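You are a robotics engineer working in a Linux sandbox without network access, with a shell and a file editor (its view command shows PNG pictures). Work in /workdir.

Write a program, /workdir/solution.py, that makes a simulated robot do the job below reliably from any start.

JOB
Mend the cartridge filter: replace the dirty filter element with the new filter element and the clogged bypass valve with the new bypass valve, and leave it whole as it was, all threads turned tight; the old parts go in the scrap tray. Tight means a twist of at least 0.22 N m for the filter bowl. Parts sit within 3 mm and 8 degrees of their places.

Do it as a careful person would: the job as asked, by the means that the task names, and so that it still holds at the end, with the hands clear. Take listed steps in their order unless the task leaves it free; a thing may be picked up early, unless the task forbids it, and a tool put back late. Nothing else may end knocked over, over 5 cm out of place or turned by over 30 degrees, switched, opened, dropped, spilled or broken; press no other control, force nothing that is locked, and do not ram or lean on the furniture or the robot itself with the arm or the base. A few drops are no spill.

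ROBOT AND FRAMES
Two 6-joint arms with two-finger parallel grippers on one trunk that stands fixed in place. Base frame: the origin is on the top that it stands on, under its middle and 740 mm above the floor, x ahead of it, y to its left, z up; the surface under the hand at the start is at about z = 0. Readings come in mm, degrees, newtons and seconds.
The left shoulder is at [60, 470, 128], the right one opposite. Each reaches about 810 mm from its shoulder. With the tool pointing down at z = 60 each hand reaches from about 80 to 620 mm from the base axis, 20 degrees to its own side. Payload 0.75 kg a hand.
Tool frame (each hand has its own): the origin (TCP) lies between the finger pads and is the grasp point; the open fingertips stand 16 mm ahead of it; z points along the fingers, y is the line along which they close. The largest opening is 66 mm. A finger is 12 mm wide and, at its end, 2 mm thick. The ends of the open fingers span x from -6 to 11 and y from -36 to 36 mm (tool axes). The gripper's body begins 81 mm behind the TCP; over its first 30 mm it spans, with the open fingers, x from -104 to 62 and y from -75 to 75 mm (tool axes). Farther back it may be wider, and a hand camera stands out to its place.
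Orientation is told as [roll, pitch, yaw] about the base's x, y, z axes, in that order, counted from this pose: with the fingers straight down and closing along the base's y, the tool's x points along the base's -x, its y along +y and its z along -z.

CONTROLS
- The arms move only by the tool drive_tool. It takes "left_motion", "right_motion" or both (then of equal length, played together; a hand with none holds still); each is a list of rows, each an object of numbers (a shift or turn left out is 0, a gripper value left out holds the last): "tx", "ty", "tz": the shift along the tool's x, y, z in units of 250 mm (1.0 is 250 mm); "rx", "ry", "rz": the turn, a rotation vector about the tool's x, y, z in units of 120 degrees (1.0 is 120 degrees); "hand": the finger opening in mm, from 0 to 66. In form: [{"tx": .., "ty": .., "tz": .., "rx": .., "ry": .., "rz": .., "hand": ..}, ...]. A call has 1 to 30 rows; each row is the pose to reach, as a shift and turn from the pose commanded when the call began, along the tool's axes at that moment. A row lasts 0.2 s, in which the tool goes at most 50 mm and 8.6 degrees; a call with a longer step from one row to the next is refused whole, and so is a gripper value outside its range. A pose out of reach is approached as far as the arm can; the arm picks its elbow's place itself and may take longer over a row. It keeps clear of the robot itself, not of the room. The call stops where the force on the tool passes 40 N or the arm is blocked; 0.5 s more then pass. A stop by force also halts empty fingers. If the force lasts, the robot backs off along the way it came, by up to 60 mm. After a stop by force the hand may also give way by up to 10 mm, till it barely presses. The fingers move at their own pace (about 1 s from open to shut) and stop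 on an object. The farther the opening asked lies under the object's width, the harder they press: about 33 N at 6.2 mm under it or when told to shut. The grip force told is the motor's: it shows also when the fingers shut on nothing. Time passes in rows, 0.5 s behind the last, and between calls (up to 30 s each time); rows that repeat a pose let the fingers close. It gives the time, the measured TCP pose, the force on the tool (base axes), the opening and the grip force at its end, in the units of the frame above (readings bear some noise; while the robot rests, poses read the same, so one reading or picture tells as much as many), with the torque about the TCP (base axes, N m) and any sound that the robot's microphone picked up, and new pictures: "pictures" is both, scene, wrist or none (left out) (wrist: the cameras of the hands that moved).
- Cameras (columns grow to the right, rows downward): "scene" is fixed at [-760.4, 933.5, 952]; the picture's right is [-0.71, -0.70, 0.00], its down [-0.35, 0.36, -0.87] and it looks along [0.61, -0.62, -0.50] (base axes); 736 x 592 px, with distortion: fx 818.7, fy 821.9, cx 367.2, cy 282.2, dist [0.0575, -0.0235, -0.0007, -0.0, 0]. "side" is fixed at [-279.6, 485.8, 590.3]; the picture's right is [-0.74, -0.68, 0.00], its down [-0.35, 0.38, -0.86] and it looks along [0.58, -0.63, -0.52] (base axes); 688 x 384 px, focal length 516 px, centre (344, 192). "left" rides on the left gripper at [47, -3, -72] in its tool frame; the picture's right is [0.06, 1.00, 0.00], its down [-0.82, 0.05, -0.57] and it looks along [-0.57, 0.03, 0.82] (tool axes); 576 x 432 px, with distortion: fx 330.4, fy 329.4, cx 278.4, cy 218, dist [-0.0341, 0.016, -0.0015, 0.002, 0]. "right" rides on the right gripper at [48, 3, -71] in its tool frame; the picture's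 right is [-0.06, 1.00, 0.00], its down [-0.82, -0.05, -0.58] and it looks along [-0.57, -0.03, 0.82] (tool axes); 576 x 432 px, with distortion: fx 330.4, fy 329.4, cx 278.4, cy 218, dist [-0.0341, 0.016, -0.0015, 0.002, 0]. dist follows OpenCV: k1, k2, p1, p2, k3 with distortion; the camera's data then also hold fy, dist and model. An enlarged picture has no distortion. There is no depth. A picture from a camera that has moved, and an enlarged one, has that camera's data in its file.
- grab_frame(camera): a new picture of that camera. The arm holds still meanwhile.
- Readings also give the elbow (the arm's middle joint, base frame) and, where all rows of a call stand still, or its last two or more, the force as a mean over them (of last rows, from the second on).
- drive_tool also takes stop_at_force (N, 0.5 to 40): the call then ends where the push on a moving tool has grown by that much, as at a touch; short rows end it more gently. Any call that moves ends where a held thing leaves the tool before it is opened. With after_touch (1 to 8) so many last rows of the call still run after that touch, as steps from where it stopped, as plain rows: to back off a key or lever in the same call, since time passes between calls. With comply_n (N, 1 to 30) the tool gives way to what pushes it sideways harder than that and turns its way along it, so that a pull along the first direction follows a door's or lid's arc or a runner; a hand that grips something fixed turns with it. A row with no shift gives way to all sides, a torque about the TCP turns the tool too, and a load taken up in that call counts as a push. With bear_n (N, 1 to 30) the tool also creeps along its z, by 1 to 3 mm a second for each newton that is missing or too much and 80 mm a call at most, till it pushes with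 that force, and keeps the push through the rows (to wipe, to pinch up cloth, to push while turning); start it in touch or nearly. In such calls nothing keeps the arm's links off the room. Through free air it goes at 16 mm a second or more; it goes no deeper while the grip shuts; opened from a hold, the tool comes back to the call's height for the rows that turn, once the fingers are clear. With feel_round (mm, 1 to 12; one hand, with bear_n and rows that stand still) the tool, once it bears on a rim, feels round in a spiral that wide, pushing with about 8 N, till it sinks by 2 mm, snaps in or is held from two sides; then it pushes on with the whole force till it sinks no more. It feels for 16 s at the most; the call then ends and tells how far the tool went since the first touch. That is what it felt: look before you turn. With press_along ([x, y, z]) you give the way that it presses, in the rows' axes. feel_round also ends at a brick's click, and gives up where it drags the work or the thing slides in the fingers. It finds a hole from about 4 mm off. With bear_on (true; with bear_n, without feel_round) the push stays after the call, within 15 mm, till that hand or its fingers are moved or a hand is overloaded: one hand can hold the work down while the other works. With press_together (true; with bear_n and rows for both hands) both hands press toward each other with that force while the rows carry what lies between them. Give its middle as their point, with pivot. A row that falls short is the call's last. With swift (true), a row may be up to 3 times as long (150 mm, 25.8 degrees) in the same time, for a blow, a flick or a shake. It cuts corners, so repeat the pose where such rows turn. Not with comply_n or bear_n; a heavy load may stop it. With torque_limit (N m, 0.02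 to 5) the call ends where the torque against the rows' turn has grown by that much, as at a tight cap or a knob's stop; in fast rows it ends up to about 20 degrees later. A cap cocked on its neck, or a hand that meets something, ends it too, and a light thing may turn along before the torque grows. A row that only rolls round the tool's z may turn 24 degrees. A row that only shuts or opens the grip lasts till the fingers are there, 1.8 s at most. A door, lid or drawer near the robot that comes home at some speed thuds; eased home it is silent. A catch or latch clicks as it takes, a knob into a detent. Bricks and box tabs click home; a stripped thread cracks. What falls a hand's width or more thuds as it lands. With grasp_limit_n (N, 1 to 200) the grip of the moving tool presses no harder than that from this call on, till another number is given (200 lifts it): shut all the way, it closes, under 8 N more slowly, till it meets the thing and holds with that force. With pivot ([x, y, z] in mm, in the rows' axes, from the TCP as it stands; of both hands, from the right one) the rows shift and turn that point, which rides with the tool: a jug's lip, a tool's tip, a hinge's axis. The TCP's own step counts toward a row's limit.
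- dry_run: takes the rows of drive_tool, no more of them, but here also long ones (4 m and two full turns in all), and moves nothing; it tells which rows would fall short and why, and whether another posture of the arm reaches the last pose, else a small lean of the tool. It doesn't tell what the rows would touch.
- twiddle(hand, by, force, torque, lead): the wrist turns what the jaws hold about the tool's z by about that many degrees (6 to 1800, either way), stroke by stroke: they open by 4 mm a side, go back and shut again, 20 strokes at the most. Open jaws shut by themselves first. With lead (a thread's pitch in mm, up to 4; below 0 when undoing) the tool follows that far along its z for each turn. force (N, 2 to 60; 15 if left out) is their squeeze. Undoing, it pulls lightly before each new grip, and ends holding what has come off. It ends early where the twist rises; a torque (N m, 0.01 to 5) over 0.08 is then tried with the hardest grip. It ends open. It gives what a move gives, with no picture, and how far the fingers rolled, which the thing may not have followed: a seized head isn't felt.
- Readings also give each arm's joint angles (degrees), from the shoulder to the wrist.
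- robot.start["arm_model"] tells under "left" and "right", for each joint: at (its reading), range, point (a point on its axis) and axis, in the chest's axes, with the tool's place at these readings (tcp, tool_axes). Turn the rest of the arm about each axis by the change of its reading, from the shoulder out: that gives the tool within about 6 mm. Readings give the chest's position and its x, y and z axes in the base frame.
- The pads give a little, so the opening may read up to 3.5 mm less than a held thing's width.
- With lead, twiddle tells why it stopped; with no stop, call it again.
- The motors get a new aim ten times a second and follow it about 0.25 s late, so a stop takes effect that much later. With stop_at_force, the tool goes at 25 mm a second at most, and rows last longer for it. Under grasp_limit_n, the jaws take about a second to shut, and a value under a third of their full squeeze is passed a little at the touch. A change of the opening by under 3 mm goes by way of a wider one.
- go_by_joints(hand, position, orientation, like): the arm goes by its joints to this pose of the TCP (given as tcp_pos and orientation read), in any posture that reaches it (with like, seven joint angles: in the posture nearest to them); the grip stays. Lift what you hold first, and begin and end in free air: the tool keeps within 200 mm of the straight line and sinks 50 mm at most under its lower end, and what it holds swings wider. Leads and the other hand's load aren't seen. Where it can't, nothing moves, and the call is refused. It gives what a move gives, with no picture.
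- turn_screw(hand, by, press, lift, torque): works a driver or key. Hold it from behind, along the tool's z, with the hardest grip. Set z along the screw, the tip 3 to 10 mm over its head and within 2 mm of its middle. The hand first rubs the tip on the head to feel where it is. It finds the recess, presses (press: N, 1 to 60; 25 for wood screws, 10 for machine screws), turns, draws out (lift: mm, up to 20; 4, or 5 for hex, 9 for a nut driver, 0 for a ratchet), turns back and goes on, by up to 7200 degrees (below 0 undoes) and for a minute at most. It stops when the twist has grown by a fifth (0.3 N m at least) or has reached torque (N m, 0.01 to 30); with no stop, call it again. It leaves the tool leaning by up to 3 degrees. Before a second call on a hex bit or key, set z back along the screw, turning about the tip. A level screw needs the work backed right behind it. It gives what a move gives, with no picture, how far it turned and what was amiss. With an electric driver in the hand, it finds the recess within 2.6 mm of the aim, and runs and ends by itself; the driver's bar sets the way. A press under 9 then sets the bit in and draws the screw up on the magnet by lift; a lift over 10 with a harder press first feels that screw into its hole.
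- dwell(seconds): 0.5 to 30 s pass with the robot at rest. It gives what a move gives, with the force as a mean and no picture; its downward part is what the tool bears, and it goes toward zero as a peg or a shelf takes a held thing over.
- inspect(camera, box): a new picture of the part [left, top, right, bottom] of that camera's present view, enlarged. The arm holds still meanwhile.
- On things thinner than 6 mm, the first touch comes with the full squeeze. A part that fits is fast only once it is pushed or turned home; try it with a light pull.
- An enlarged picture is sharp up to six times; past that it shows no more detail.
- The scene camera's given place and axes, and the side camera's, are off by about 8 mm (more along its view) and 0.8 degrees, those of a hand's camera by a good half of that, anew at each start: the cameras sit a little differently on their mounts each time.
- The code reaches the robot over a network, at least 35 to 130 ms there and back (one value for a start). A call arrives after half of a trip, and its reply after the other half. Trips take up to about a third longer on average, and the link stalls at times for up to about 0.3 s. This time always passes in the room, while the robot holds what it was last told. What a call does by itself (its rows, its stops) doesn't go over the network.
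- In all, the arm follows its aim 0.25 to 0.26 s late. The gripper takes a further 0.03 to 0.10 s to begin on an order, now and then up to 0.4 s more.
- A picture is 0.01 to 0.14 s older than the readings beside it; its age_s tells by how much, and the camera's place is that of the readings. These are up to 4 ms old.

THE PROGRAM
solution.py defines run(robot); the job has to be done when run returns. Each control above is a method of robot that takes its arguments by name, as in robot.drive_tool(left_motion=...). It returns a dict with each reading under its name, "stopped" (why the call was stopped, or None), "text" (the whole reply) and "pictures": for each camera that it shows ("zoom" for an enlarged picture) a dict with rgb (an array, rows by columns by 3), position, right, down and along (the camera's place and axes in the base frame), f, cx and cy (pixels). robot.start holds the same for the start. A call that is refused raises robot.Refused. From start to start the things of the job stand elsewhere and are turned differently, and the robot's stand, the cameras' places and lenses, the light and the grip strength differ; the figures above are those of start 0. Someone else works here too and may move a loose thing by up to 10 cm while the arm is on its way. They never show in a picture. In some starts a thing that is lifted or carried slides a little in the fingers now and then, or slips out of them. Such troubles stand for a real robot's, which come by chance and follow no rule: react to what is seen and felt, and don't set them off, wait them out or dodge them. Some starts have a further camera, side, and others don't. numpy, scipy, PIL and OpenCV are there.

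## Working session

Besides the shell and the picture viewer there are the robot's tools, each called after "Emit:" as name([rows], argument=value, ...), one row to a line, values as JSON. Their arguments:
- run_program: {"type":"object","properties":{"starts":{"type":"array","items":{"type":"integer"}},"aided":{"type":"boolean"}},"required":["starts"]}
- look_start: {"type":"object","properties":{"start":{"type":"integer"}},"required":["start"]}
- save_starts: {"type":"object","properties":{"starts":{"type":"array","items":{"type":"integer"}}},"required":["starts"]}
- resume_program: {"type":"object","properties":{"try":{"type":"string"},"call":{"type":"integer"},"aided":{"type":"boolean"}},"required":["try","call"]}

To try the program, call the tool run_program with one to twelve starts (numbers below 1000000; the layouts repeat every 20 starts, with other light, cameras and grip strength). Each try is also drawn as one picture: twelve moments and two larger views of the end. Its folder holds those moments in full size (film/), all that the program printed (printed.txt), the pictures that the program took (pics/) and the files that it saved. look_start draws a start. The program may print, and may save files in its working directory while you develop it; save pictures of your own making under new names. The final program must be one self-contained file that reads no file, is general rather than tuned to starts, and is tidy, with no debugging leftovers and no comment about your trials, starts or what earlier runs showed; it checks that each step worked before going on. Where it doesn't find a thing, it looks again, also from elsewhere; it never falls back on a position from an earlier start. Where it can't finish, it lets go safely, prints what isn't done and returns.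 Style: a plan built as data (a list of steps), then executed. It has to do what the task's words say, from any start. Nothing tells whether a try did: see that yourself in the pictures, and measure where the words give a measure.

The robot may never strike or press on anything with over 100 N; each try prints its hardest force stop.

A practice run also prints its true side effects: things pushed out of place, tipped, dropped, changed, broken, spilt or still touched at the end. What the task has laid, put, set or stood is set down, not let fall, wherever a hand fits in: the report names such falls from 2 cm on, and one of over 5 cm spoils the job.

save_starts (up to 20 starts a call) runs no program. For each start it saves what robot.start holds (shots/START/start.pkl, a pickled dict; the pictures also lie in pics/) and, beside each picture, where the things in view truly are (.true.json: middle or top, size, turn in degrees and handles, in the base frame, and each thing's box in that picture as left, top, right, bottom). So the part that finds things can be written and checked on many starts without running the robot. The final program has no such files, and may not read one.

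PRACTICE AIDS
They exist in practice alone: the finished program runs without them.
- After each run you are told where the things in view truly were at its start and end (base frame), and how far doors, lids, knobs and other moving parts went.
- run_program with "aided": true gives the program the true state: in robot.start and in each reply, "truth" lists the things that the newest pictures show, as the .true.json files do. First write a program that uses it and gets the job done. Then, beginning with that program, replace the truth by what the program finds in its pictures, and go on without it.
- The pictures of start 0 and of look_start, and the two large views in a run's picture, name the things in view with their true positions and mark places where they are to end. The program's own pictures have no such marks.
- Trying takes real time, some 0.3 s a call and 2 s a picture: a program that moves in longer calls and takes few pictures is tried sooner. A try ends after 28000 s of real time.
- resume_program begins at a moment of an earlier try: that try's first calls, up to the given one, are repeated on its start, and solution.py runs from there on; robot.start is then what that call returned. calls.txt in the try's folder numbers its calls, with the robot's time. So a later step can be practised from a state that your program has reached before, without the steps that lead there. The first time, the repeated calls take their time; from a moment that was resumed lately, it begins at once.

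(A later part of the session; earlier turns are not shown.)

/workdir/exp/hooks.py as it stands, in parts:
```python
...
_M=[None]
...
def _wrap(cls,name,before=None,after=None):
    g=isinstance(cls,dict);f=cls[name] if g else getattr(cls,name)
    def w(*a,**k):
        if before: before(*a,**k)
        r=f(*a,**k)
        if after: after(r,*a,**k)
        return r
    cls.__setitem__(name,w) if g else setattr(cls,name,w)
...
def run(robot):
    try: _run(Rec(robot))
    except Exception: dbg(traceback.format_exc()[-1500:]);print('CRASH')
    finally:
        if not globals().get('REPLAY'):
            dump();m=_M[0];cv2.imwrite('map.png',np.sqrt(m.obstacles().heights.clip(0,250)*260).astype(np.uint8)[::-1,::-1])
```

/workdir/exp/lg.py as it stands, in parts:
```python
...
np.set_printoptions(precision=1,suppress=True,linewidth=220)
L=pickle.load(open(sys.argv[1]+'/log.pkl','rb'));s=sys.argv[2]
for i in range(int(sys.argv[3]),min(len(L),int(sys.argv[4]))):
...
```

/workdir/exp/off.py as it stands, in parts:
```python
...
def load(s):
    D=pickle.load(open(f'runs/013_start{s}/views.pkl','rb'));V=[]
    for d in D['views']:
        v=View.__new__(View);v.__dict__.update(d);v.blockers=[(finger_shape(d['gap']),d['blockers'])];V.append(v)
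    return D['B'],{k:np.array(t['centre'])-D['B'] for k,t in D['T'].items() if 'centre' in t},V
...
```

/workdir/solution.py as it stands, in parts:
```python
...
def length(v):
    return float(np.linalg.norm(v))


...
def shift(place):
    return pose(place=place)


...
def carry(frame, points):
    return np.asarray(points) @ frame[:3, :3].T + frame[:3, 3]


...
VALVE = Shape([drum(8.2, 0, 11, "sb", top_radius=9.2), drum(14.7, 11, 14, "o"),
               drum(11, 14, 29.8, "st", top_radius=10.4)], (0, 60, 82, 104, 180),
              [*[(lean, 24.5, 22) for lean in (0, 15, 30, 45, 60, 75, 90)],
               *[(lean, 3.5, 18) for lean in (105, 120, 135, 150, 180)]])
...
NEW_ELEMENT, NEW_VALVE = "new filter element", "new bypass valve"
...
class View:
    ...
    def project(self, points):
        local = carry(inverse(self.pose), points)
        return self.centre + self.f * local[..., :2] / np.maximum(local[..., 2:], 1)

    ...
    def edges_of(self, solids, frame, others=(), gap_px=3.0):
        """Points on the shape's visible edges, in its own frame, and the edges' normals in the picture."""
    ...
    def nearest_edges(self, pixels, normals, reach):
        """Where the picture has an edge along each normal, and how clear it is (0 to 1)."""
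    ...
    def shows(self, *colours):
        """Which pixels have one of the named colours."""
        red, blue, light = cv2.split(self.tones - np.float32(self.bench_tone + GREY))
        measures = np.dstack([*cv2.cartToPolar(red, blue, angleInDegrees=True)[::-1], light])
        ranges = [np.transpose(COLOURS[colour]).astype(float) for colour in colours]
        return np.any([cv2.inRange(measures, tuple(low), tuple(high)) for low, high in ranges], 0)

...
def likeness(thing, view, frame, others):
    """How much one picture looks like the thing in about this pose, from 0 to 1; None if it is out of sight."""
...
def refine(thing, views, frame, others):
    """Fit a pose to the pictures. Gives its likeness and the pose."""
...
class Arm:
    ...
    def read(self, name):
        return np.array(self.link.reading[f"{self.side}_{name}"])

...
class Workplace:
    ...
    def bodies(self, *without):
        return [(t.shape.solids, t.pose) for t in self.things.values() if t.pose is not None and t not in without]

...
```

```bash
cd /workdir && cat src/50_bench.py src/60_cell.py
```

```text
# ---------------------------------------------------------------------------
# The bench as a map of heights
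# ---------------------------------------------------------------------------

CELL = 2.0
EXTENT = np.array([480, 720])
GROUND = lattice((EXTENT[0], CELL), (EXTENT[1], CELL), (0, 1)).reshape(EXTENT[0] + 1, EXTENT[1] + 1, 3)


def cells_of(points):
    index = ((points[..., :2] + EXTENT) / CELL).round().astype(int).clip(0, EXTENT)
    return index[..., 0], index[..., 1]


def heights_of(bodies):
    heights = np.zeros(GROUND.shape[:2], np.float32)
    for solids, frame in bodies:
        for solid in solids:
            if not solid.hollow:
                box = tuple(slice(index.min(), index.max() + 1) for index in cells_of(carry(frame, solid.corners)))
                heights[box] = np.maximum(heights[box], solid.roof(frame, GROUND[box][..., :2]))
    return heights


def depth_in(mask):
    """Each cell's distance from the edge of a region."""
    return CELL * cv2.distanceTransform(mask.astype(np.uint8), cv2.DIST_L2, 5)


def without_specks(mask, radius):
    return cv2.morphologyEx(mask.astype(np.uint8), cv2.MORPH_OPEN, disc(radius)) > 0


class Bench:
    """Where the bench was seen bare. Everything else that is no known thing counts as a heap."""

    def __init__(self):
        self.votes = np.zeros(GROUND.shape[:2], int)

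    def note(self, view):
        votes = without_specks(view.shows("bench"), 2).astype(int) - view.shows("pale")
        votes[[0, -1]] = votes[:, [0, -1]] = 0
        steep = np.linalg.norm(GROUND - view.eye, axis=2) < 1.6 * view.eye[2]
        self.votes += steep * votes[view.pixels_of(GROUND)]

    def explain(self, solids, frame):
        """The ground under and round a known thing holds nothing else."""
        near = depth_in(heights_of([(solids, frame)]) == 0) < 12
        self.votes[near] = np.maximum(self.votes[near], 100)

    def doubt(self, place, radius):
        self.votes[np.linalg.norm((GROUND - place)[..., :2], axis=2) < radius] = 0

    def heaps(self):
        depth = depth_in(without_specks(~without_specks(self.votes > 0, 2), 5))
        return np.where(depth > 0, np.minimum(15 + 1.5 * np.minimum(depth, 200), 250), 0).astype(np.float32)


class Obstacles:
    MARGINS = np.array([1, 4, 8, 14, 20, 30])

    def __init__(self, heights):
        self.heights = heights
        self.grown = np.stack([cv2.dilate(heights, disc(max(1, m / CELL))) + m for m in self.MARGINS], -1)

    def room(self, tool, points):
        """The clearance of each of a tool's points. Those far back from the fingertips count as larger."""
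        placed = carry(tool, points)
        passed = (placed[:, 2:] > self.grown[cells_of(placed)]).sum(1)
        return np.r_[-5, self.MARGINS][passed] - np.clip(-points[:, 2] / 10, 0, 7)

    def spots(self, level, radius, dislike):
        """Costs and places of flat spots at a level, with room for a thing of this radius."""
        space = depth_in(abs(self.heights - level) < 1.5)
        cost = np.where(space > radius + 6, 30 / np.clip(space - radius, 6, 60) + dislike, np.inf)
        while np.isfinite(cost.min()):
            cell = np.unravel_index(cost.argmin(), cost.shape)
            yield cost[cell], GROUND[cell] + Z * level
            cost[np.linalg.norm(GROUND - GROUND[cell], axis=2) < (25 if level else 70)] = np.inf


# ---------------------------------------------------------------------------
# Getting about and looking
# ---------------------------------------------------------------------------

def outlooks():
    """Ways for a hand to look at something: (cost, direction from it to the camera, the hand's rotation)."""
    rays = {(-0.33, 0, 1): 0, (-0.45, 0, 1): 0.2, (-0.25, 0.5, 1): 1, (-0.25, -0.5, 1): 1}
    round_about = range(0, 360, 45)
    for zenith, azimuth, yaw, ray in itertools.product((12, 27, 42), round_about, round_about, rays):
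        direction = spin(Z * azimuth * DEG) @ spin(Y * zenith * DEG) @ Z
        turn = spin(Z * yaw * DEG) @ POINTING_DOWN
        turn = swing(turn @ ray, -direction) @ turn
        yield rays[ray] + abs(zenith - 27) / 30 + angle_between(turn[:, 2], -Z) ** 2, direction, turn


@dataclass
class Load:
    """What the working hand holds, by which grip, its pose in the tool frame, and the hand's pose where it took it."""
    thing: Thing
    grip: tuple
    hold: np.ndarray
    origin: np.ndarray


class Workplace:
    """What is known of the bench, and the two arms, of which one works while the other rests."""

    def __init__(self, robot):
        link = Link(robot)
        self.arms = [Arm(link, side) for side in SIDES]
        self.arm, self.load = self.arms[0], None
        self.things = {name: Thing(name, *looks) for name, looks in THINGS.items()}
        self.bench = Bench()
        self.outlooks = [np.array(column) for column in zip(*outlooks())]
        self.chance = np.random.default_rng(0)

    def bodies(self, *without):
        return [(t.shape.solids, t.pose) for t in self.things.values() if t.pose is not None and t not in without]

    def obstacles(self, *without):
        mast = ([drum(55, 0, 600)], self.arm.model.stand)
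        bodies = self.bodies(*without, self.load and self.load.thing)
        return Obstacles(np.maximum(heights_of([mast, *bodies]), self.bench.heaps()))

    def outline(self):
        """Points over the working hand and its load, in the tool frame."""
        if not self.load:
            return hand_points(OPEN)
        corners = self.load.thing.shape.corners
        body = np.vstack([corners * (share, share, 1) for share in (1, 0.5)])
        return np.vstack([hand_points(self.arm.gap), carry(self.load.hold, body)])

    def travel(self, arm, goal):
        """Take a hand to a pose by the lowest way that is clear, after the other has gone to rest."""
        if arm is not self.arm:
            self.travel(self.arm, self.arm.rest)
            self.arm = arm
        obstacles, points, start = self.obstacles(), self.outline(), arm.tool
        pivot = self.load.hold[:3, 3] if self.load else np.zeros(3)

        def is_clear(first, last, need):
            return all(arm.linkage.allows(q, passing=True) and obstacles.room(arm.model.tool(q), points).min() >= need
                       for q in [arm.model.joints(first), *arm.line(first, last, 15)])
        heights = np.arange(min(start[2, 3], goal[2, 3]), max(start[2, 3], goal[2, 3], 340) + 20, 20)
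        for need, detour, height in itertools.product((12, 4), ([], [arm.rest]), heights):
            ends = [arm.raised(t, height - t[2, 3], pivot) if height > t[2, 3] else t for t in (start, goal)]
            way = [ends[0], *detour, ends[1]]
            if all(t is not None for t in ends) and all(is_clear(a, b, need) for a, b in zip(way, way[1:])):
                if way[0] is not start:
                    arm.go(way[0], stride=20)
                return arm.go(*way[1:], goal, hand=None if self.load else OPEN)
        raise Trouble(f"there is no clear way for the {arm.side} hand")

    def snap(self):
        """A picture from the working hand. It also corrects that arm's calibration and adds to the map."""
        model, head = self.arm.model, self.things[FILTER_HEAD]
        view, q = self.arm.picture()
        if self.load:
            self.load.thing.pose = model.tool(q) @ self.load.hold
        if head.pose is None:
            return view
        solids, others, start, doubt = head.shape.solids, self.bodies(head), head.pose, model.doubt(q)
        unsure = np.trace(doubt[:3, :3]) > 4 ** 2
        if unsure:
            turns = lattice((11, 0.6), (11, 0.6), (9, 1.5)) * DEG @ view.pose[:3, :3].T
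            start = best_trial(view, solids, start, turned_about(view.eye, turns), others)
        fit = fit_edges([view], solids, head.pose, 4 * doubt, others, (8, 6, 4, 3, 2, 2), start)
        if fit.matched > 0.7 and fit.count > 110:
            model.learn(lambda values: model.camera(q, values), view, fit)
            self.arm.place_view(view, q)
        elif unsure:
            return view
        self.bench.note(view)
        return view

    def look_at(self, place, radius, thing=None, arm=None, unlike=()):
        """Take a picture of a place from a free and unblocked spot that differs from the views given."""
        probes = place + 0.7 * radius * unit(lattice((1, 1), (1, 1), (0, 1)))
        obstacles, points = self.obstacles(), self.outline()
        costs, directions, turns = self.outlooks
        costs = costs + self.chance.uniform(0, 0.3, len(costs))

        def turn_from(turn):
            return Rotation.from_matrix(turn.T @ turns).magnitude()
        for view in unlike:
            costs = costs + 3 * np.exp(6 * (directions @ unit(view.eye - place) - 1))
            costs = costs + 1.5 * np.exp(-turn_from(view.blockers[0][1][:3, :3]) ** 2)
        choices = []
        for hand in [arm or self.arm] if arm or self.load else self.arms:
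            now = hand.tool
            for step, farther in enumerate((1, 1.2, 1.45, 1.75, 2.1)):
                spots = place + (130 + 2 * radius) * farther * directions - turns @ hand.model.told_mount[:3, 3]
                total = (costs + 0.6 * step + 0.3 * turn_from(now[:3, :3]) + (hand is not self.arm)
                         + np.linalg.norm(spots - now[:3, 3], axis=1) / 600)
                choices += [(cost, hand, turn, spot) for cost, turn, spot in zip(total, turns, spots)]
        screens = [(solids, frame) for solids, frame in self.bodies(thing, self.load and self.load.thing)
                   if length((frame[:3, 3] - place)[:2]) > 5]
        best = (np.inf, None, None)
        for cost, hand, turn, spot in sorted(choices, key=lambda choice: choice[0]):
            if cost > best[0] - 0.3:
                break
            tool = pose(turn, spot)
            if hand.reaches(tool) and obstacles.room(tool, points).min() >= 20:
                trial = copy.copy(hand.view)
                hand.place_view(trial, hand.model.joints(tool), hand.gap if self.load else OPEN)
                held = [(self.load.thing.shape.solids, tool @ self.load.hold)] if self.load else []
                cost += 6 * (1 - trial.sees(probes, screens + held).mean())
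                best = min(best, (cost, hand, tool), key=lambda choice: choice[0])
        if best[1] is None:
            raise Trouble("no hand gets a view of that place")
        self.travel(*best[1:])
        return self.snap()

    def search(self, thing, views, count=4):
        others = self.bodies(thing)
        places = (GROUND + heights_of(others)[..., None] * Z)[::3, ::3].reshape(-1, 3)
        return search(thing, views, others, places, count)

    def sweep(self, near):
        """Wide views of the bench in front of the robot, beginning near a place."""
        places = carry(self.arm.model.stand, lattice((150, 150), (480, 160), (0, 1)) + 280 * X)
        for place in sorted(places, key=lambda p: length(p - near)):
            try:
                view = self.look_at(place, 95)
            except Trouble:
                continue
            yield view

    def settled(self, thing, views, frame, guess):
        """A fitted pose, stood exactly upright on what is under it if it nearly is so."""
        shape, others = thing.shape, self.bodies(thing)
        if shape.round and shape.radius * np.sin(tilt_of(frame)) > 2.7:
            return frame
        frame = plumb(frame, shape.middle)
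        foot, guessed = (carry(f, shape.corners)[:, 2].min() for f in (frame, guess))
        under = heights_of(others)[cells_of(frame[:3, 3])]
        level = next((z for z in (under, guessed) if abs(z - foot) < 3), foot) if shape.round else 0
        doubt = spread((3, 3, 0.01), (0.01, 0.01, 0.01 if shape.round else 2))
        return fit_edges(views, shape.solids, shift(Z * (level - foot)) @ frame, doubt, others, (4, 3, 2)).pose

    def examine(self, thing, guess, arm=None, leads=2):
        """Look at a guessed pose from two sides. If the thing is there or near, note its pose and give the views."""
        shape, views = thing.shape, []
        middle = carry(guess, shape.middle)
        thing.pose = guess
        for _ in range(2):
            views.append(self.look_at(middle, shape.radius, thing, self.arm if views else arm, views))
        score, frame = refine(thing, views, guess, self.bodies(thing))
        if score < 0.72:
            score, frame = max([(score, frame), *self.search(thing, views)], key=lambda result: result[0])
        if length(carry(frame, shape.middle) - middle) > 25:
            return self.examine(thing, frame, leads=leads - 1) if score > 0.35 and leads else None
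        if score < 0.55:
            return None
        thing.pose = self.settled(thing, views, frame, guess)
        self.bench.explain(shape.solids, thing.pose)
        return views

    def locate(self, thing, arm=None):
        """Find a thing: where it was last, else anywhere on the bench. Gives two close views of it."""
        last = thing.pose
        views = last is not None and self.examine(thing, last, arm)
        if views:
            return views
        for view in self.sweep(np.zeros(3) if last is None else last[:3, 3]):
            for score, frame in self.search(thing, [view])[:2]:
                views = score > 0.5 and self.examine(thing, frame)
                if views:
                    return views
            thing.pose = last
        raise Trouble(f"the {thing.name} is nowhere to be seen")

    def find_filter(self):
        """Find the filter, make its frame the common one, and calibrate both arms on pictures of it."""
        head = self.things[FILTER_HEAD]
        head.pose, self.bench = None, Bench()
        for arm in self.arms:
            arm.model = Calibration(arm.linkage, arm.model.told_mount)
            arm.find_fingers()
            arm.go(arm.rest, hand=OPEN)
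        for view in self.sweep(self.chance.normal(280 * X, 30)):
            score, frame = next(iter(self.search(head, [view])), (0, None))
            if score > 0.68:
                break
        else:
            raise Trouble("the filter is nowhere to be seen")
        head.pose = np.eye(4)
        self.bench.explain(head.shape.solids, head.pose)
        for arm in self.arms:
            arm.model.stand = inverse(shift(-Z * frame[2, 3]) @ plumb(frame))
        for arm in sorted(self.arms, key=lambda a: a is not self.arm):
            views = []
            while len(arm.model.sightings) < 7 or not arm.model.knows_fingers:
                if len(views) > len(arm.model.sightings) + 3 or len(views) > 12:
                    raise Trouble(f"the {arm.side} hand's camera doesn't make out the filter and the fingers")
                views.append(self.look_at(20 * Z, 80, head, arm, views))
                if not arm.model.knows_fingers:
                    arm.find_fingers()

    def survey(self, wanted, others):
        """Map the bench round the filter, and find the things that the job needs and others that stand there."""
        ring = [spin(Z * angle * DEG) @ X * (150, 220, 0) for angle in range(0, 360, 40)]
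        ring.sort(key=lambda place: length(place - self.arm.rest[:3, 3]))
        views = [self.look_at(place, 90) for place in ring]
        for name in sorted((*wanted, *others), key=lambda n: -self.things[n].shape.radius):
            thing = self.things[name]
            score, frame = next(iter(self.search(thing, views, 6)), (0, None))
            if score > 0.55:
                thing.pose = self.settled(thing, views, frame, frame)
                self.bench.explain(thing.shape.solids, thing.pose)
        for name in wanted:
            if self.things[name].pose is None:
                self.locate(self.things[name])
```

```bash
cd /workdir && cat src/70_work.py src/80_job.py; cat mk.sh exp/dev.py exp/hooks.py
```

```text
# ---------------------------------------------------------------------------
# Where parts go
# ---------------------------------------------------------------------------

@dataclass
class Seat:
    """A place on the filter's axis. A part goes in and out straight, by way of the heights above it given."""
    level: float
    stations: tuple
    steepest_grip: float

    def placements(self, work, thing, obstacles):
        return [(0, shift(Z * self.level))]

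    def holds(self, work, thing):
        miss = thing.middle - thing.shape.middle - Z * self.level
        upright = abs(thing.pose[2, 2]) if thing.shape.reversible else thing.pose[2, 2]
        return length(miss[:2]) < 3 and -9 < miss[2] < 3 and upright > np.cos(6 * DEG)


@dataclass
class Surface:
    """Anywhere on the floor of the named thing or, without a name, on the bench."""
    level: float
    name: str = None
    steepest_grip = 180

    def placements(self, work, thing, obstacles, lying=False):
        shape = thing.shape
        dislike = np.linalg.norm(GROUND, axis=2) / 150
        if self.name:
            dislike = -np.linalg.norm(GROUND - work.things[self.name].middle, axis=2) / 40
        for other in work.things.values():
            if other.shape.round and other.pose is not None and other is not thing:
                dislike += 3 * np.exp(-(np.linalg.norm((GROUND - other.middle)[..., :2], axis=2) / 110) ** 2)
        attitudes = [(shape.lying, heading) for heading in range(0, 360, 45)] if lying else [(0, 0)]
        spots = obstacles.spots(self.level, shape.radius if lying else shape.corners[:, 0].max(), dislike)
        return [(cost, shape.resting(place, *attitude)) for cost, place in itertools.islice(spots, 6 if lying else 12)
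                for attitude in attitudes]

    def holds(self, work, thing):
        if not self.name:
            return thing.pose[2, 3] < 20 and tilt_of(thing.pose) < 10 * DEG and not IN_TRAY.holds(work, thing)
        container = work.things[self.name]
        corners = carry(inverse(container.pose) @ thing.pose, thing.shape.corners)
        inside = np.all(abs(corners[:, :2]) < container.shape.corners[:, :2].max(0))
        return inside and corners[:, 2].min() < self.level + 4


SEATS = {ELEMENT: Seat(BLOCK_TOP, (52,), 45), VALVE: Seat(77, (15,), 30),
         BOWL: Seat(BLOCK_TOP + THREAD_PITCH * THREAD_TURNS, (82, 59, 9), 0)}
IN_FILTER = "its seat"
IN_TRAY = Surface(4, SCRAP_TRAY)
ON_BENCH = Surface(0)


# ---------------------------------------------------------------------------
# Handling the parts
# ---------------------------------------------------------------------------

BACKED_OFF = shift(-55 * Z)
GUARDED = {"stop_at_force": 25}


class Mechanic(Workplace):
    def grasps(self, shape, frame, obstacles, steepest=180):
        """For each (arm, grip) that can take or leave a part at this pose: the least cost, and the hand's pose."""
        heading = np.arctan2(frame[1, 2], frame[0, 2])
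        level = pose(spin(Z * heading) @ spin(Y * tilt_of(frame)), carry(frame, shape.middle))
        flips = [pose(spin(Y * np.pi * k)) for k in range(1 + shape.reversible)]
        sides = [level @ flip @ pose(spin(Z * k * 30 * DEG), -shape.middle) for flip in flips for k in range(12)]
        result = {}
        for grip, side in itertools.product([grip for grip in shape.grips if abs(grip[0]) <= steepest], sides):
            tool, points = side @ grip_pose(grip), hand_points(opening_for(grip))
            slant = angle_between(tool[:3, 2], -Z)
            arms = [arm for arm in self.arms if slant < 65 * DEG and arm.reaches(tool)
                    and arm.reaches(tool @ BACKED_OFF) and arm.reaches(shift(50 * Z) @ tool)]
            if not arms:
                continue
            room = np.min([obstacles.room(tool @ shift(-back * Z), points) for back in (0, 25, 55)], 0)
            for arm in arms if room.min() > 0 else ():
                q = arm.model.joints(tool)
                cost = ((slant / (30 * DEG)) ** 2 + 1.5 / room.min() + 8 / room[points[:, 2] < -20].min()
                        + (30 * DEG / q[2]) ** 2 + 0.1 * abs(q[5]) + self.chance.uniform(0, 0.1))
                if cost < result.get((arm, grip), (np.inf,))[0]:
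                    result[arm, grip] = cost, tool
        return result

    def next_leg(self, thing, goal):
        """The first leg of the cheapest way to the goal, with stops on the bench to change hand or grip.

        Gives the arm, the grip, the hand's poses at both ends, and the goal or stop at which the leg ends.
        """
        shape, obstacles = thing.shape, self.obstacles(thing)
        starts = {(self.arm, self.load.grip): (0, None)} if self.load else self.grasps(shape, thing.pose, obstacles)
        onward = {}

        def offer(grasps, extra, where):
            for key, (cost, tool) in grasps.items():
                if cost + extra < onward.get(key, (np.inf,))[0]:
                    onward[key] = cost + extra, tool, where

        def cheapest(grasps):
            return min(((cost + onward[key][0], key) for key, (cost, _) in grasps.items() if key in onward),
                       key=lambda choice: choice[0], default=(np.inf, None))
        for cost, frame in goal.placements(self, thing, obstacles):
            offer(self.grasps(shape, frame, obstacles, goal.steepest_grip), cost, goal)
        for lying, good_enough in ((False, 12), (True, 30)):
            if starts and cheapest(starts)[0] > good_enough:
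                stops = [(cost, self.grasps(shape, frame, obstacles))
                         for cost, frame in ON_BENCH.placements(self, thing, obstacles, lying)]
                for cost, grasps in stops * 2:
                    offer(grasps, cheapest(grasps)[0] + cost + 6, ON_BENCH)
        key = cheapest(starts)[1]
        if key is None:
            raise Trouble(f"no hand can take the {thing.name} from where it is to where it has to go")
        return (*key, starts[key][1], *onward[key][1:])

    def pinch(self, thing, grip):
        """Shut the fingers on a part; on the bowl's hexagon, turn until they lie on two flats."""
        arm = self.arm
        arm.grip(0)
        if thing.shape is BOWL and grip[0] == 0:
            turn = 30 * DEG - np.arccos(min(1.0, (arm.gap + 0.9) / 40))
            for angle in (turn, -2 * turn):
                if 35.5 < arm.gap < 41:
                    arm.grip(opening_for(grip))
                    arm.roll(-angle * np.sign(arm.q[5] + angle - turn) if abs(arm.q[5]) > 90 * DEG else angle)
                    arm.grip(0)
        if not -4 < arm.gap - grip[2] < 4.5:
            raise Trouble(f"the fingers missed the {thing.name}")

    def let_go(self, opening):
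        self.load = None
        self.arm.grip(opening)
        self.arm.move(self.arm.tool @ BACKED_OFF, stride=10, touching=True)

    def draw_out(self):
        """Lift the load: straight off the filter if it sits there, else off the ground."""
        arm, load = self.arm, self.load
        tool, foot = load.origin, load.hold[:3, 3]
        middle = carry(tool @ load.hold, load.thing.shape.middle)
        for rise in SEATS[load.thing.shape].stations[::-1] if length(middle[:2]) < 15 else (25,):
            higher = arm.raised(tool, rise + 3, foot)
            if higher is None:
                raise Trouble(f"the {arm.side} arm can't lift the {load.thing.name}")
            arm.go(higher, stride=8, touching=True)

    def pick(self, thing, views, arm, grip, tool):
        self.travel(arm, tool @ BACKED_OFF)
        view, others, before = self.snap(), self.bodies(thing), thing.pose
        score, frame = refine(thing, [*views, view], before, others)
        seen = likeness(thing, view, frame, others)
        if seen is not None and seen < 0.4:
            raise Trouble(f"the {thing.name} has moved")
        thing.pose = self.settled(thing, [*views, view], frame, before)
        tool = thing.pose @ inverse(before) @ tool
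        arm.go(tool @ shift(-33 * Z), hand=opening_for(grip))
        arm.settle(tool @ shift(-33 * Z), across=1.2, height=2)
        try:
            arm.go(tool, stride=5, touching=True, **GUARDED)
            arm.settle(tool)
            self.pinch(thing, grip)
        except Trouble:
            self.let_go(max(opening_for(grip), min(OPEN, arm.gap + 10)))
            raise
        hold = inverse(grip_pose(grip))
        miss = carry(inverse(arm.tool), thing.middle) - carry(hold, thing.shape.middle)
        self.load = Load(thing, grip, shift(miss * (1, 0, 1)) @ hold, arm.tool)
        self.draw_out()

    def check_hold(self):
        """See that the load is still there, and how it has slid in the fingers."""
        load, view = self.load, self.snap()
        thing, tool, others = load.thing, self.arm.tool, self.bodies(load.thing)
        if self.arm.gap < load.grip[2] - 6:
            raise Trouble(f"the {thing.name} slipped out of the fingers")
        slides = np.array([shift(slide) for slide in lattice((8, 1), (0, 1), (15, 1.5))])
        doubt = spread((2, 0.3, 2), (0.3, 3, 0.01))
        fits = [fit_edges([view], thing.shape.solids, thing.pose, doubt, others)]
        if fits[0].matched < 0.75:
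            for turn in turned_about(PINCH, lattice((0, 1), (30, 6), (0, 1)) * DEG):
                trials = tool @ slides @ turn @ load.hold
                start = best_trial(view, thing.shape.solids, tool @ turn @ load.hold, trials, others)
                fits.append(fit_edges([view], thing.shape.solids, start, doubt, others))
        best = max(fits, key=lambda fit: fit.matched + 0.08 * (fit is fits[0]))
        if best.matched > 0.5:
            load.hold = inverse(tool) @ best.pose

    def check_spot(self, thing, frame, where):
        """Look whether the place meant for a part is still free, or its container still there."""
        if where is ON_BENCH:
            middle, radius = carry(frame, thing.shape.middle) * (1, 1, 0), thing.shape.corners[:, 0].max() + 5
            view = self.look_at(middle, 60)
            probes = middle + lattice((radius, 3), (radius, 3), (0, 1))
            probes = probes[(np.linalg.norm(probes - middle, axis=1) < radius) & view.sees(probes, self.bodies(), 4)]
            if np.sum(~view.shows("bench", "yellow")[view.pixels_of(probes)]) > 40:
                self.bench.doubt(middle, radius)
                raise Trouble(f"something lies where the {thing.name} was to stand")
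        elif where is IN_TRAY:
            self.locate(self.things[where.name])

    def hover(self, frame, height):
        """Carry the load to above a pose. Gives the hand's pose that would put it there."""
        arm, load = self.arm, self.load
        above = arm.raised(frame @ inverse(load.hold), height, load.hold[:3, 3])
        if above is None:
            raise Trouble(f"the {arm.side} arm can't reach there with the {load.thing.name}")
        self.travel(arm, above)
        self.check_hold()
        return frame @ inverse(load.hold)

    def set_down(self, frame, where):
        arm, load = self.arm, self.load
        tool = self.hover(frame, 45)
        if where.name:
            container = self.things[where.name]
            fit = fit_edges([arm.view], container.shape.solids, container.pose, spread(2, 1), self.bodies(container))
            if fit.count > 40 and fit.matched < 0.35:
                raise Trouble(f"the {where.name} has moved")
        arm.go(shift(9 * Z) @ tool, stride=5, touching=True, **GUARDED)
        arm.move(shift(-3.5 * Z) @ tool, stride=3, touching=True, **GUARDED)
        if arm.tool[2, 3] > tool[2, 3] + 6:
            raise Trouble(f"something is in the way under the {load.thing.name}")
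        load.thing.pose = shift((arm.tool[:3, 3] - tool[:3, 3]) * (1, 1, 0)) @ frame
        self.let_go(opening_for(load.grip))

    def insert(self, frame, seat):
        """Lower the load into its seat, and feel round for the opening where it catches."""
        arm, load = self.arm, self.load
        tool = self.hover(frame, seat.stations[0] + 12)
        for rise in seat.stations:
            station = arm.raised(tool, rise, load.hold[:3, 3], most=12)
            if station is None:
                raise Trouble(f"the {load.thing.name} has turned too far in the fingers")
            arm.go(station, stride=5, touching=True, **GUARDED)
            arm.settle(station, height=2)
        for rise in [r for r in (seat.stations[-1] - 10, seat.stations[-1] - 18, 8) if 2 < r < rise - 9] + [-3]:
            arm.move(shift(rise * Z) @ tool, stride=3, touching=True, **GUARDED)
            if arm.tool[2, 3] - tool[2, 3] > max(rise, 0) + 3.5:
                down = (arm.tool[:3, :3].T @ -Z).round(4).tolist()
                arm.drive([arm.aim] * 3, bear_n=6, feel_round=7, press_along=down)
                if arm.tool[2, 3] - tool[2, 3] < 3.5:
                    break
                if arm.tool[2, 3] - tool[2, 3] > max(rise, 0) + 5:
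                    arm.go(shift(seat.stations[-1] * Z) @ tool, stride=5, touching=True)
                    load.origin = tool
                    self.draw_out()
                    raise Trouble(f"the {load.thing.name} doesn't go into its seat")
        load.thing.pose = frame
        self.let_go(opening_for(load.grip))

    def bring(self, name, goal, only_ready=False):
        """Take a part to its goal and see that it is there; or only to where one more leg gets it there."""
        thing = self.things[name]
        goal = SEATS[thing.shape] if goal is IN_FILTER else goal
        if self.load and self.arm.tool[2, 3] < self.load.origin[2, 3] + 20 and length((self.arm.tool - self.load.origin)[:2, 3]) < 10:
            self.draw_out()
        for _ in range(6):
            if not self.load:
                views = self.locate(thing)
                if goal.holds(self, thing):
                    return
            arm, grip, start, end, where = self.next_leg(thing, goal)
            if only_ready and where is goal:
                return
            frame = end @ inverse(grip_pose(grip))
            self.check_spot(thing, frame, where)
            if where is IN_TRAY:
                arm, grip, start, end, where = self.next_leg(thing, goal)
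                frame = end @ inverse(grip_pose(grip))
            if not self.load:
                self.pick(thing, views, arm, grip, start)
            (self.insert if isinstance(where, Seat) else self.set_down)(frame, where)
        raise Trouble(f"the {name} doesn't stay where it is put")

    def make_ready(self, name):
        self.bring(name, IN_FILTER, only_ready=True)

    def reach_hexagon(self):
        """Look at the bowl on the filter, and bring the handier arm over it."""
        bowl = self.things[FILTER_BOWL]
        views = self.locate(bowl)
        grasps = self.grasps(BOWL, shift(Z * bowl.pose[2, 3]), self.obstacles(bowl), steepest=0)
        if not grasps or length(bowl.middle[:2]) > 4:
            raise Trouble("the filter bowl isn't on its thread within reach")
        (arm, _), (_, tool) = min(grasps.items(), key=lambda item: item[1][0])
        self.travel(arm, tool @ BACKED_OFF)
        self.snap()
        return views

    def stroke(self, way, rise, **options):
        """Wind the wrist back, take the hexagon at this height on the thread, and turn it. Gives angle and stop."""
        arm = self.arm

        def on_axis(above):
            return pose(plumb(arm.tool)[:3, :3], Z * (BLOCK_TOP + rise + grip_pose(HEXAGON)[2, 3] + above))
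        if arm.gap < 45:
            arm.grip(opening_for(HEXAGON))
        arm.go(on_axis(5), stride=5, hand=opening_for(HEXAGON), **GUARDED)
        arm.roll(np.round((-way * 100 * DEG - arm.q[5]) / (60 * DEG)) * 60 * DEG)
        tool = on_axis(0)
        arm.settle(tool, across=1)
        self.pinch(self.things[FILTER_BOWL], HEXAGON)
        arm.move(on_axis(-way), touching=True)
        before = arm.q[5]
        stopped = arm.roll(way * 155 * DEG - before, **options)
        return abs(arm.q[5] - before), stopped

    def unscrew(self):
        """Undo the bowl until a light pull lifts it, and draw it off."""
        bowl, head = self.things[FILTER_BOWL], self.things[FILTER_HEAD]
        if head.shape is FILTER:
            head.shape, bowl.pose = HEAD, shift(Z * BLOCK_TOP)
        self.reach_hexagon()
        arm, turns = self.arm, (bowl.pose[2, 3] - BLOCK_TOP) / THREAD_PITCH
        for _ in range(9):
            turns += self.stroke(-1, min(turns, THREAD_TURNS) * THREAD_PITCH)[0] / (2 * np.pi)
            if turns > THREAD_TURNS + 0.2:
                tool = arm.tool
                arm.move(shift(12 * Z) @ tool, stride=3, touching=True, stop_at_force=20)
                if arm.tool[2, 3] > tool[2, 3] + 4.5:
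                    break
                arm.move(tool, stride=3, touching=True)
        else:
            raise Trouble("the filter bowl doesn't come off its thread")
        hold = pose(POINTING_DOWN, Z * (tool[2, 3] - SEATS[BOWL].level))
        self.load = Load(bowl, HEXAGON, hold, pose(plumb(tool)[:3, :3], Z * tool[2, 3]))
        for name in (OLD_ELEMENT, OLD_VALVE):
            self.things[name].pose = shift(Z * SEATS[self.things[name].shape].level)

    def tighten(self):
        """Screw the bowl down until the twist is well over the least asked, and see that it has closed."""
        bowl = self.things[FILTER_BOWL]
        self.reach_hexagon()
        arm, rise, free_twist = self.arm, bowl.pose[2, 3] - BLOCK_TOP, []
        for _ in range(8):
            angle, stopped = self.stroke(1, max(rise, 0), step=8 * DEG, torque_limit=0.15)
            rise -= angle / (2 * np.pi) * THREAD_PITCH
            twist = arm.read("moment")[2] - np.median(free_twist or [0.05])
            if stopped or twist > 0.15:
                break
            free_twist.append(arm.read("moment")[2])
        if arm.q[5] > 110 * DEG:
            arm.grip(opening_for(HEXAGON))
            arm.roll(-60 * DEG)
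            self.pinch(bowl, HEXAGON)
        for _ in range(18):
            arm.roll(2.5 * DEG, step=1.3 * DEG)
            twist = arm.read("moment")[2] - np.median(free_twist or [0.05])
            if twist > TIGHT:
                break
        self.let_go(opening_for(HEXAGON))
        bowl.pose = shift(Z * BLOCK_TOP)
        _, bowl.pose = refine(bowl, self.locate(bowl), bowl.pose, self.bodies(bowl))
        if twist < TIGHT or length(bowl.pose[:3, 3] - Z * BLOCK_TOP) > 2.5:
            raise Trouble("the filter bowl isn't screwed down tight")

    def recover(self):
        """After trouble: note a load that is gone, and open a hand that has none."""
        arm, load = self.arm, self.load
        if load and arm.gap < load.grip[2] - 6:
            thing = load.thing
            below = carry(arm.tool @ load.hold, thing.shape.middle) * (1, 1, 0)
            seated = length(below) < 8
            level = SEATS[thing.shape].level if seated else heights_of(self.bodies(thing))[cells_of(below)]
            thing.pose, self.load = thing.shape.resting(below + Z * level), None
        elif not load and arm.read("grip_force") > 5 and arm.gap > 5:
            self.let_go(min(OPEN, arm.gap + 15))

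    def stand_clear(self):
        """Set down what is still held, and take the hand away."""
        if self.load:
            _, grip, _, end, _ = self.next_leg(self.load.thing, ON_BENCH)
            self.set_down(end @ inverse(grip_pose(grip)), ON_BENCH)
        self.travel(self.arm, self.arm.rest)


# ---------------------------------------------------------------------------
# The job
# ---------------------------------------------------------------------------

PLAN = [
    ("find the filter", Mechanic.find_filter),
    ("find the scrap tray and the new parts", Mechanic.survey, (SCRAP_TRAY, NEW_ELEMENT, NEW_VALVE), (PARTS_RACK,)),
    ("put the new bypass valve within reach", Mechanic.make_ready, NEW_VALVE),
    ("put the new filter element within reach", Mechanic.make_ready, NEW_ELEMENT),
    ("unscrew the filter bowl", Mechanic.unscrew),
    ("stand the filter bowl on the bench", Mechanic.bring, FILTER_BOWL, ON_BENCH),
    ("put the clogged bypass valve in the scrap tray", Mechanic.bring, OLD_VALVE, IN_TRAY),
    ("put the dirty filter element in the scrap tray", Mechanic.bring, OLD_ELEMENT, IN_TRAY),
    ("fit the new filter element", Mechanic.bring, NEW_ELEMENT, IN_FILTER),
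    ("fit the new bypass valve", Mechanic.bring, NEW_VALVE, IN_FILTER),
    ("put the filter bowl back", Mechanic.bring, FILTER_BOWL, IN_FILTER),
    ("screw the filter bowl tight", Mechanic.tighten),
]
ATTEMPTS = 6


def attempt(mechanic, action, *arguments):
    """Do one step, trying again after trouble. Gives the last trouble, or None if it worked."""
    last = None
    for _ in range(ATTEMPTS):
        try:
            mechanic.recover()
            action(mechanic, *arguments)
            return None
        except Trouble as trouble:
            last = trouble
    return last


def run(robot):
    mechanic = Mechanic(robot)
    for number, (_, *step) in enumerate(PLAN):
        trouble = attempt(mechanic, *step)
        if trouble:
            print(f"Stopped: {trouble}. Not done: {'; '.join(words for words, *_ in PLAN[number:])}.")
            break
    trouble = attempt(mechanic, Mechanic.stand_clear)
    if trouble:
        print(f"The hands are not clear: {trouble}.")
#!/bin/bash
cat src/*.py exp/dev.py exp/hooks.py "$@" > solution.py; python3 -c "
import ast;ast.parse(open('solution.py').read())"
# ---- dev harness: records all replies ----
import pickle,time as _time,traceback,sys
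_LOG=[];_TXT=open('dbg.txt','w') if not globals().get('REPLAY') else sys.stdout
np.set_printoptions(precision=1,suppress=True,linewidth=220)
def dbg(*a): print(f'[{len(_LOG)-1}]',*[round(x,2) if isinstance(x,float) else x for x in a],file=_TXT,flush=True)
def _pack(r):
    d={k:v for k,v in r.items() if k!='pictures'}
    d['pictures']={c:{k:(v if k!='rgb' else cv2.imencode('.png',v[...,::-1])[1]) for k,v in p.items()} for c,p in r.get('pictures',{}).items()}
    return d
class Rec:
    def __init__(s,r): s._r=r;s.start=r.start;s.Refused=r.Refused;_LOG.append(('start',{},_pack(r.start)))
    def __getattr__(s,n):
        def f(**k):
            r=getattr(s._r,n)(**k);_LOG.append((n,k,_pack(r)))
            t=[l for l in r['text'].split('\n') if not l.startswith(('left_','right_','time','chest','left joints','right joints')) and 'of its own' not in l and 'stops so far' not in l and 'every row is in reach' not in l and l]
            if (t and n!='grab_frame') or r['stopped']: dbg('  >>',n,r['stopped'],t)
            return r
        return f
def dump(): pickle.dump(_LOG,open('log.pkl','wb'))
def ps(T): return f'{T[:3,3]} z{(T[:3,2]*57.3)[:2]}'
# ---- dev hooks ----
_M=[None]
def _true(m,name):
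    if 'truth' not in m.arm.link.robot.start: return None
    if not hasattr(m,'_B'): m._B=next(np.array(t['centre'])*[1,1,0] for t in m.arm.link.robot.start['truth'] if t['name']=='filter bowl')
    for t in m.arm.link.reading.get('truth',[]):
        if t['name']==name and 'centre' in t: return np.array(t['centre'])-m._B,t['tilt']
def _cmp(m,th,f=None):
    f=th.pose if f is None else f
    if f is None: return 'None'
    c=carry(f,th.shape.middle);t=_true(m,th.name)
    return f'{c} tilt {tilt_of(f)/DEG:.0f}'+(f' ERR {c-t[0]} truetilt {t[1]}' if t else '')
def _wrap(cls,name,before=None,after=None):
    g=isinstance(cls,dict);f=cls[name] if g else getattr(cls,name)
    def w(*a,**k):
        if before: before(*a,**k)
        r=f(*a,**k)
        if after: after(r,*a,**k)
        return r
    cls.__setitem__(name,w) if g else setattr(cls,name,w)
_ti=Trouble.__init__
def _tr(s,*a): _ti(s,*a);dbg('TROUBLE',str(a[0])[:110],[f.name for f in traceback.extract_stack()[-8:-1] if f.name!='w'])
Trouble.__init__=_tr
_sc=[]
_wrap(globals(),'refine',None,lambda r,*a:_sc.append(round(float(r[0]),2)))
_lk=[]
_wrap(globals(),'likeness',None,lambda r,*a:_lk.append(r))
def _ex(r,m,th,*a,**k): dbg('examine',th.name,m.arm.side,bool(r),_sc[:1],'best',max(_sc,default=0),_cmp(m,th))
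_wrap(Workplace,'examine',lambda *a,**k:_sc.clear(),_ex)
_wrap(Workplace,'search',None,lambda r,m,th,*a:dbg('  search',th.name,[f'{s:.2f} {carry(f,th.shape.middle).round()} {tilt_of(f)/DEG:.0f}' for s,f in r[:2]]))
_wrap(Mechanic,'next_leg',None,lambda r,m,th,g:dbg('leg',th.name,r[0].side,r[1][0],r[2] is not None and ps(r[2]),'->',ps(r[3]),type(r[4]).__name__,r[4].level))
_wrap(Mechanic,'pinch',None,lambda r,m,th,g:dbg('  pinch',ps(m.arm.tool),m.arm.gap,'seen',_lk[-1],m.arm.read('wrist_force')))
def _h0(m): m._h=m.load.hold
_wrap(Mechanic,'check_hold',_h0,lambda r,m:dbg('  hold',offset(m._h,m.load.hold)/[1,1,1,DEG,DEG,DEG],_cmp(m,m.load.thing,m.arm.tool@m.load.hold),'was',_cmp(m,m.load.thing,m.arm.tool@m._h).split('ERR')[-1]))
_wrap(Mechanic,'let_go',lambda m,o:dbg('  let_go',ps(m.arm.tool),m.arm.read('wrist_force'),'Mz',float(m.arm.read('moment')[2]),m.arm.gap))
_T0=_time.time()
def _at(m,act,*a): _M[0]=m;dbg('STEP',act.__name__,a[:1],'t',m.arm.link.reading['time'],'real',round(_time.time()-_T0))
_wrap(globals(),'attempt',_at)
_run=run
def run(robot):
    try: _run(Rec(robot))
    except Exception: dbg(traceback.format_exc()[-1500:]);print('CRASH')
    finally:
        if not globals().get('REPLAY'):
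            dump();m=_M[0];cv2.imwrite('map.png',np.sqrt(m.obstacles().heights.clip(0,250)*260).astype(np.uint8)[::-1,::-1])
```

```bash
cd /workdir; d=runs/014_start0; cat $d/dbg.txt | sed 's/  */ /g' | cut -c1-220 | head -30; ls $d $d/pics | head -80; cat exp/off.py
```

```text
[0] STEP find_filter () t 0.0 real 0
[6] search filter head ['0.96 [322. 46. 65.] 1', '0.26 [527. -47. 67.] 1']
[35] STEP survey (('scrap tray', 'new filter element', 'new bypass valve'),) t 107.7 real 112
[53] search scrap tray ['0.96 [ 10. 144. 13.] 2', '0.23 [ 86. 145. 14.] 1']
[53] search parts rack ['0.98 [ -10. -135. 15.] 1', '0.39 [ -10. -352. 14.] 3']
[53] search new filter element ['0.96 [94. -5. 31.] 0', '0.96 [94. -5. 31.] 0']
[53] search new bypass valve ['0.82 [-109. -244. 16.] 2', '0.41 [-114. -243. 15.] 83']
[53] STEP make_ready ('new bypass valve',) t 140.6 real 175
[58] search new bypass valve ['0.71 [ 113. -648. 19.] 59', '0.65 [-110. -244. 16.] 1']
[58] TROUBLE no hand gets a view of that place ['bring', 'locate', 'examine', 'examine', 'look_at']
[58] TROUBLE no hand gets a view of that place ['attempt', 'make_ready', 'bring', 'locate', 'examine', 'look_at']
[58] TROUBLE no hand gets a view of that place ['attempt', 'make_ready', 'bring', 'locate', 'examine', 'look_at']
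[58] TROUBLE no hand gets a view of that place ['attempt', 'make_ready', 'bring', 'locate', 'examine', 'look_at']
[58] TROUBLE no hand gets a view of that place ['attempt', 'make_ready', 'bring', 'locate', 'examine', 'look_at']
[58] TROUBLE no hand gets a view of that place ['attempt', 'make_ready', 'bring', 'locate', 'examine', 'look_at']
[58] STEP stand_clear () t 181.0 real 215
runs/014_start0:
calls.txt
dbg.txt
film
film.png
log.pkl
map.png
pics
printed.txt
solution.py

runs/014_start0/pics:
000_left.json
000_left.png
000_right.json
000_right.png
000_scene.json
000_scene.png
000_side.json
000_side.png
001_left.json
001_left.png
003_right.json
003_right.png
007_left.json
007_left.png
010_left.json
010_left.png
013_left.json
013_left.png
017_left.json
017_left.png
021_left.json
021_left.png
024_left.json
024_left.png
028_left.json
028_left.png
032_right.json
032_right.png
035_right.json
035_right.png
040_right.json
040_right.png
043_right.json
043_right.png
045_right.json
045_right.png
048_right.json
048_right.png
050_right.json
050_right.png
053_right.json
053_right.png
055_right.json
055_right.png
058_right.json
058_right.png
060_right.json
060_right.png
063_right.json
063_right.png
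065_right.json
065_right.png
068_right.json
068_right.png
070_right.json
070_right.png
073_right.json
073_right.png
077_right.json
077_right.png
import glob,pickle,sys,time
for f in sorted(glob.glob('src/*.py')): exec(open(f).read())
np.set_printoptions(precision=2,suppress=True,linewidth=200)
def load(s):
    D=pickle.load(open(f'runs/013_start{s}/views.pkl','rb'));V=[]
    for d in D['views']:
        v=View.__new__(View);v.__dict__.update(d);v.blockers=[(finger_shape(d['gap']),d['blockers'])];V.append(v)
    return D['B'],{k:np.array(t['centre'])-D['B'] for k,t in D['T'].items() if 'centre' in t},V
def crop(v,P,half,size=170,img=None):
    c=v.project(P);h=v.f*half/length(P-v.eye);k=size/2/h
    return cv2.warpAffine(v.rgb if img is None else img,np.array([[k,0,size/2-k*c[0]],[0,k,size/2-k*c[1]]]),(size,size),flags=cv2.INTER_CUBIC)
def sheet(T,n,name='v/m.png'):
    T=list(T)+[T[0]*0]*(-len(T)%n);cv2.imwrite(name,np.vstack([np.hstack(T[i:i+n]) for i in range(0,len(T),n)])[...,::-1])
S=(4,5,11,13,15,1,12)
```

View /workdir/start0/pics/000_side.png

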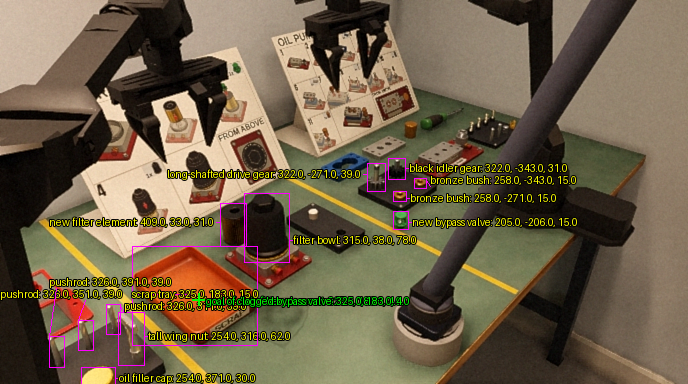

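```bash
cd /workdir && nproc && cat > exp/rp.py <<'EOF'
# replay a logged run offline: exec(open('exp/rp.py').read()); m=replay('runs/014_start0', upto)
import glob,pickle,sys,time,os
REPLAY=True
def _src(d,own):
    if own: return open(d+'/solution.py').read()
    return ''.join(open(f).read() for f in sorted(glob.glob('src/*.py'))+['exp/dev.py','exp/hooks.py'])
class End(BaseException): pass
class Fake:
    class Refused(Exception): pass
    def __init__(s,d,upto):
        s.L=pickle.load(open(d+'/log.pkl','rb'));s.i=0;s.upto=min(upto,len(s.L)-1);s.start=s.un(s.L[0][2])
    def un(s,r):
        import cv2
        r=dict(r);r['pictures']={c:{k:(v if k!='rgb' else cv2.imdecode(v,1)[...,::-1]) for k,v in p.items()} for c,p in r['pictures'].items()};return r
    def __getattr__(s,n):
        def f(**k):
            s.i+=1
            if s.i>s.upto: raise End()
            if s.L[s.i][0]!=n: print('diverged at',s.i);raise End()
            return s.un(s.L[s.i][2])
        return f
VIEWS={}
def prepare(d,own=True):
    exec(compile(_src(d,own),'sol','exec'),globals())
    _wrap(Workplace,'snap',None,lambda r,m:VIEWS.__setitem__(len(_LOG)-1,r))
def replay(d,upto=10**6):
    try: run(Fake(d,upto))
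    except End: pass
    return _M[0]
def crop(v,P,half,size=170,img=None):
    c=v.project(P);h=v.f*half/length(P-v.eye);k=size/2/h
    return cv2.warpAffine(v.rgb if img is None else img,np.array([[k,0,size/2-k*c[0]],[0,k,size/2-k*c[1]]]),(size,size),flags=cv2.INTER_CUBIC)
def over(v,solids,frame,P,half,size=300,others=(),gain=1):
    c=v.project(P);h=v.f*half/length(P-v.eye);k=size/2/h;im=crop(v,P,half,size)
    if gain!=1: im=(255*(im/255.)**(1/gain)).astype(np.uint8)
    pts,nm=v.edges_of(solids,frame,others)
    if len(pts):
        px=v.project(carry(frame,pts));q,cl=v.nearest_edges(px,nm,2)
        for p,e,c_ in zip(px,q,cl):
            ok=abs(((p-e)**2).sum())<1 and c_>0.05
            cv2.circle(im,tuple(((p-c)*k+size/2).round().astype(int).tolist()),1,(0,255,255) if ok else (255,0,0),-1)
    return im
def sheet(T,n,name='v/m.png'):
    T=list(T)+[T[0]*0]*(-len(T)%n);cv2.imwrite(name,np.vstack([np.hstack(T[i:i+n]) for i in range(0,len(T),n)])[...,::-1])
EOF
cat > /tmp/a.py <<'EOF'
exec(open('exp/rp.py').read())
prepare('runs/014_start0');m=replay('runs/014_start0',58)
th=m.things[NEW_VALVE];f=shift((-110,-244,0));V=[VIEWS[k] for k in sorted(VIEWS)[-2:]]
s,g=refine(th,V,f,m.bodies(th));print(s,g,[likeness(th,v,g,m.bodies(th)) for v in V])
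P=carry(g,VALVE.middle)
sheet([over(v,VALVE.solids,g,P,30) for v in V]+[crop(v,P,30,300,(v.shows('green')[...,None]*v.rgb)) for v in V],4)
EOF
export OMP_NUM_THREADS=1; rm -f v/*; time python3 /tmp/a.py 2>&1 | tail -6
```

```text
2
Stopped: no hand gets a view of that place. Not done: put the new bypass valve within reach; put the new filter element within reach; unscrew the filter bowl; stand the filter bowl on the bench; put the clogged bypass valve in the scrap tray; put the dirty filter element in the scrap tray; fit the new filter element; fit the new bypass valve; put the filter bowl back; screw the filter bowl tight.
[58] STEP stand_clear () t 181.0 real 56
0.6484073569204654 [[   1.    -0.     0.  -110.4]
 [  -0.     1.     0.  -243.7]
 [  -0.    -0.     1.     1.4]
 [   0.     0.     0.     1. ]] [np.float64(0.589769487451577), np.float64(0.7070452263893536)]
real	0m56.781s
user	0m55.409s
sys	0m0.673s
```

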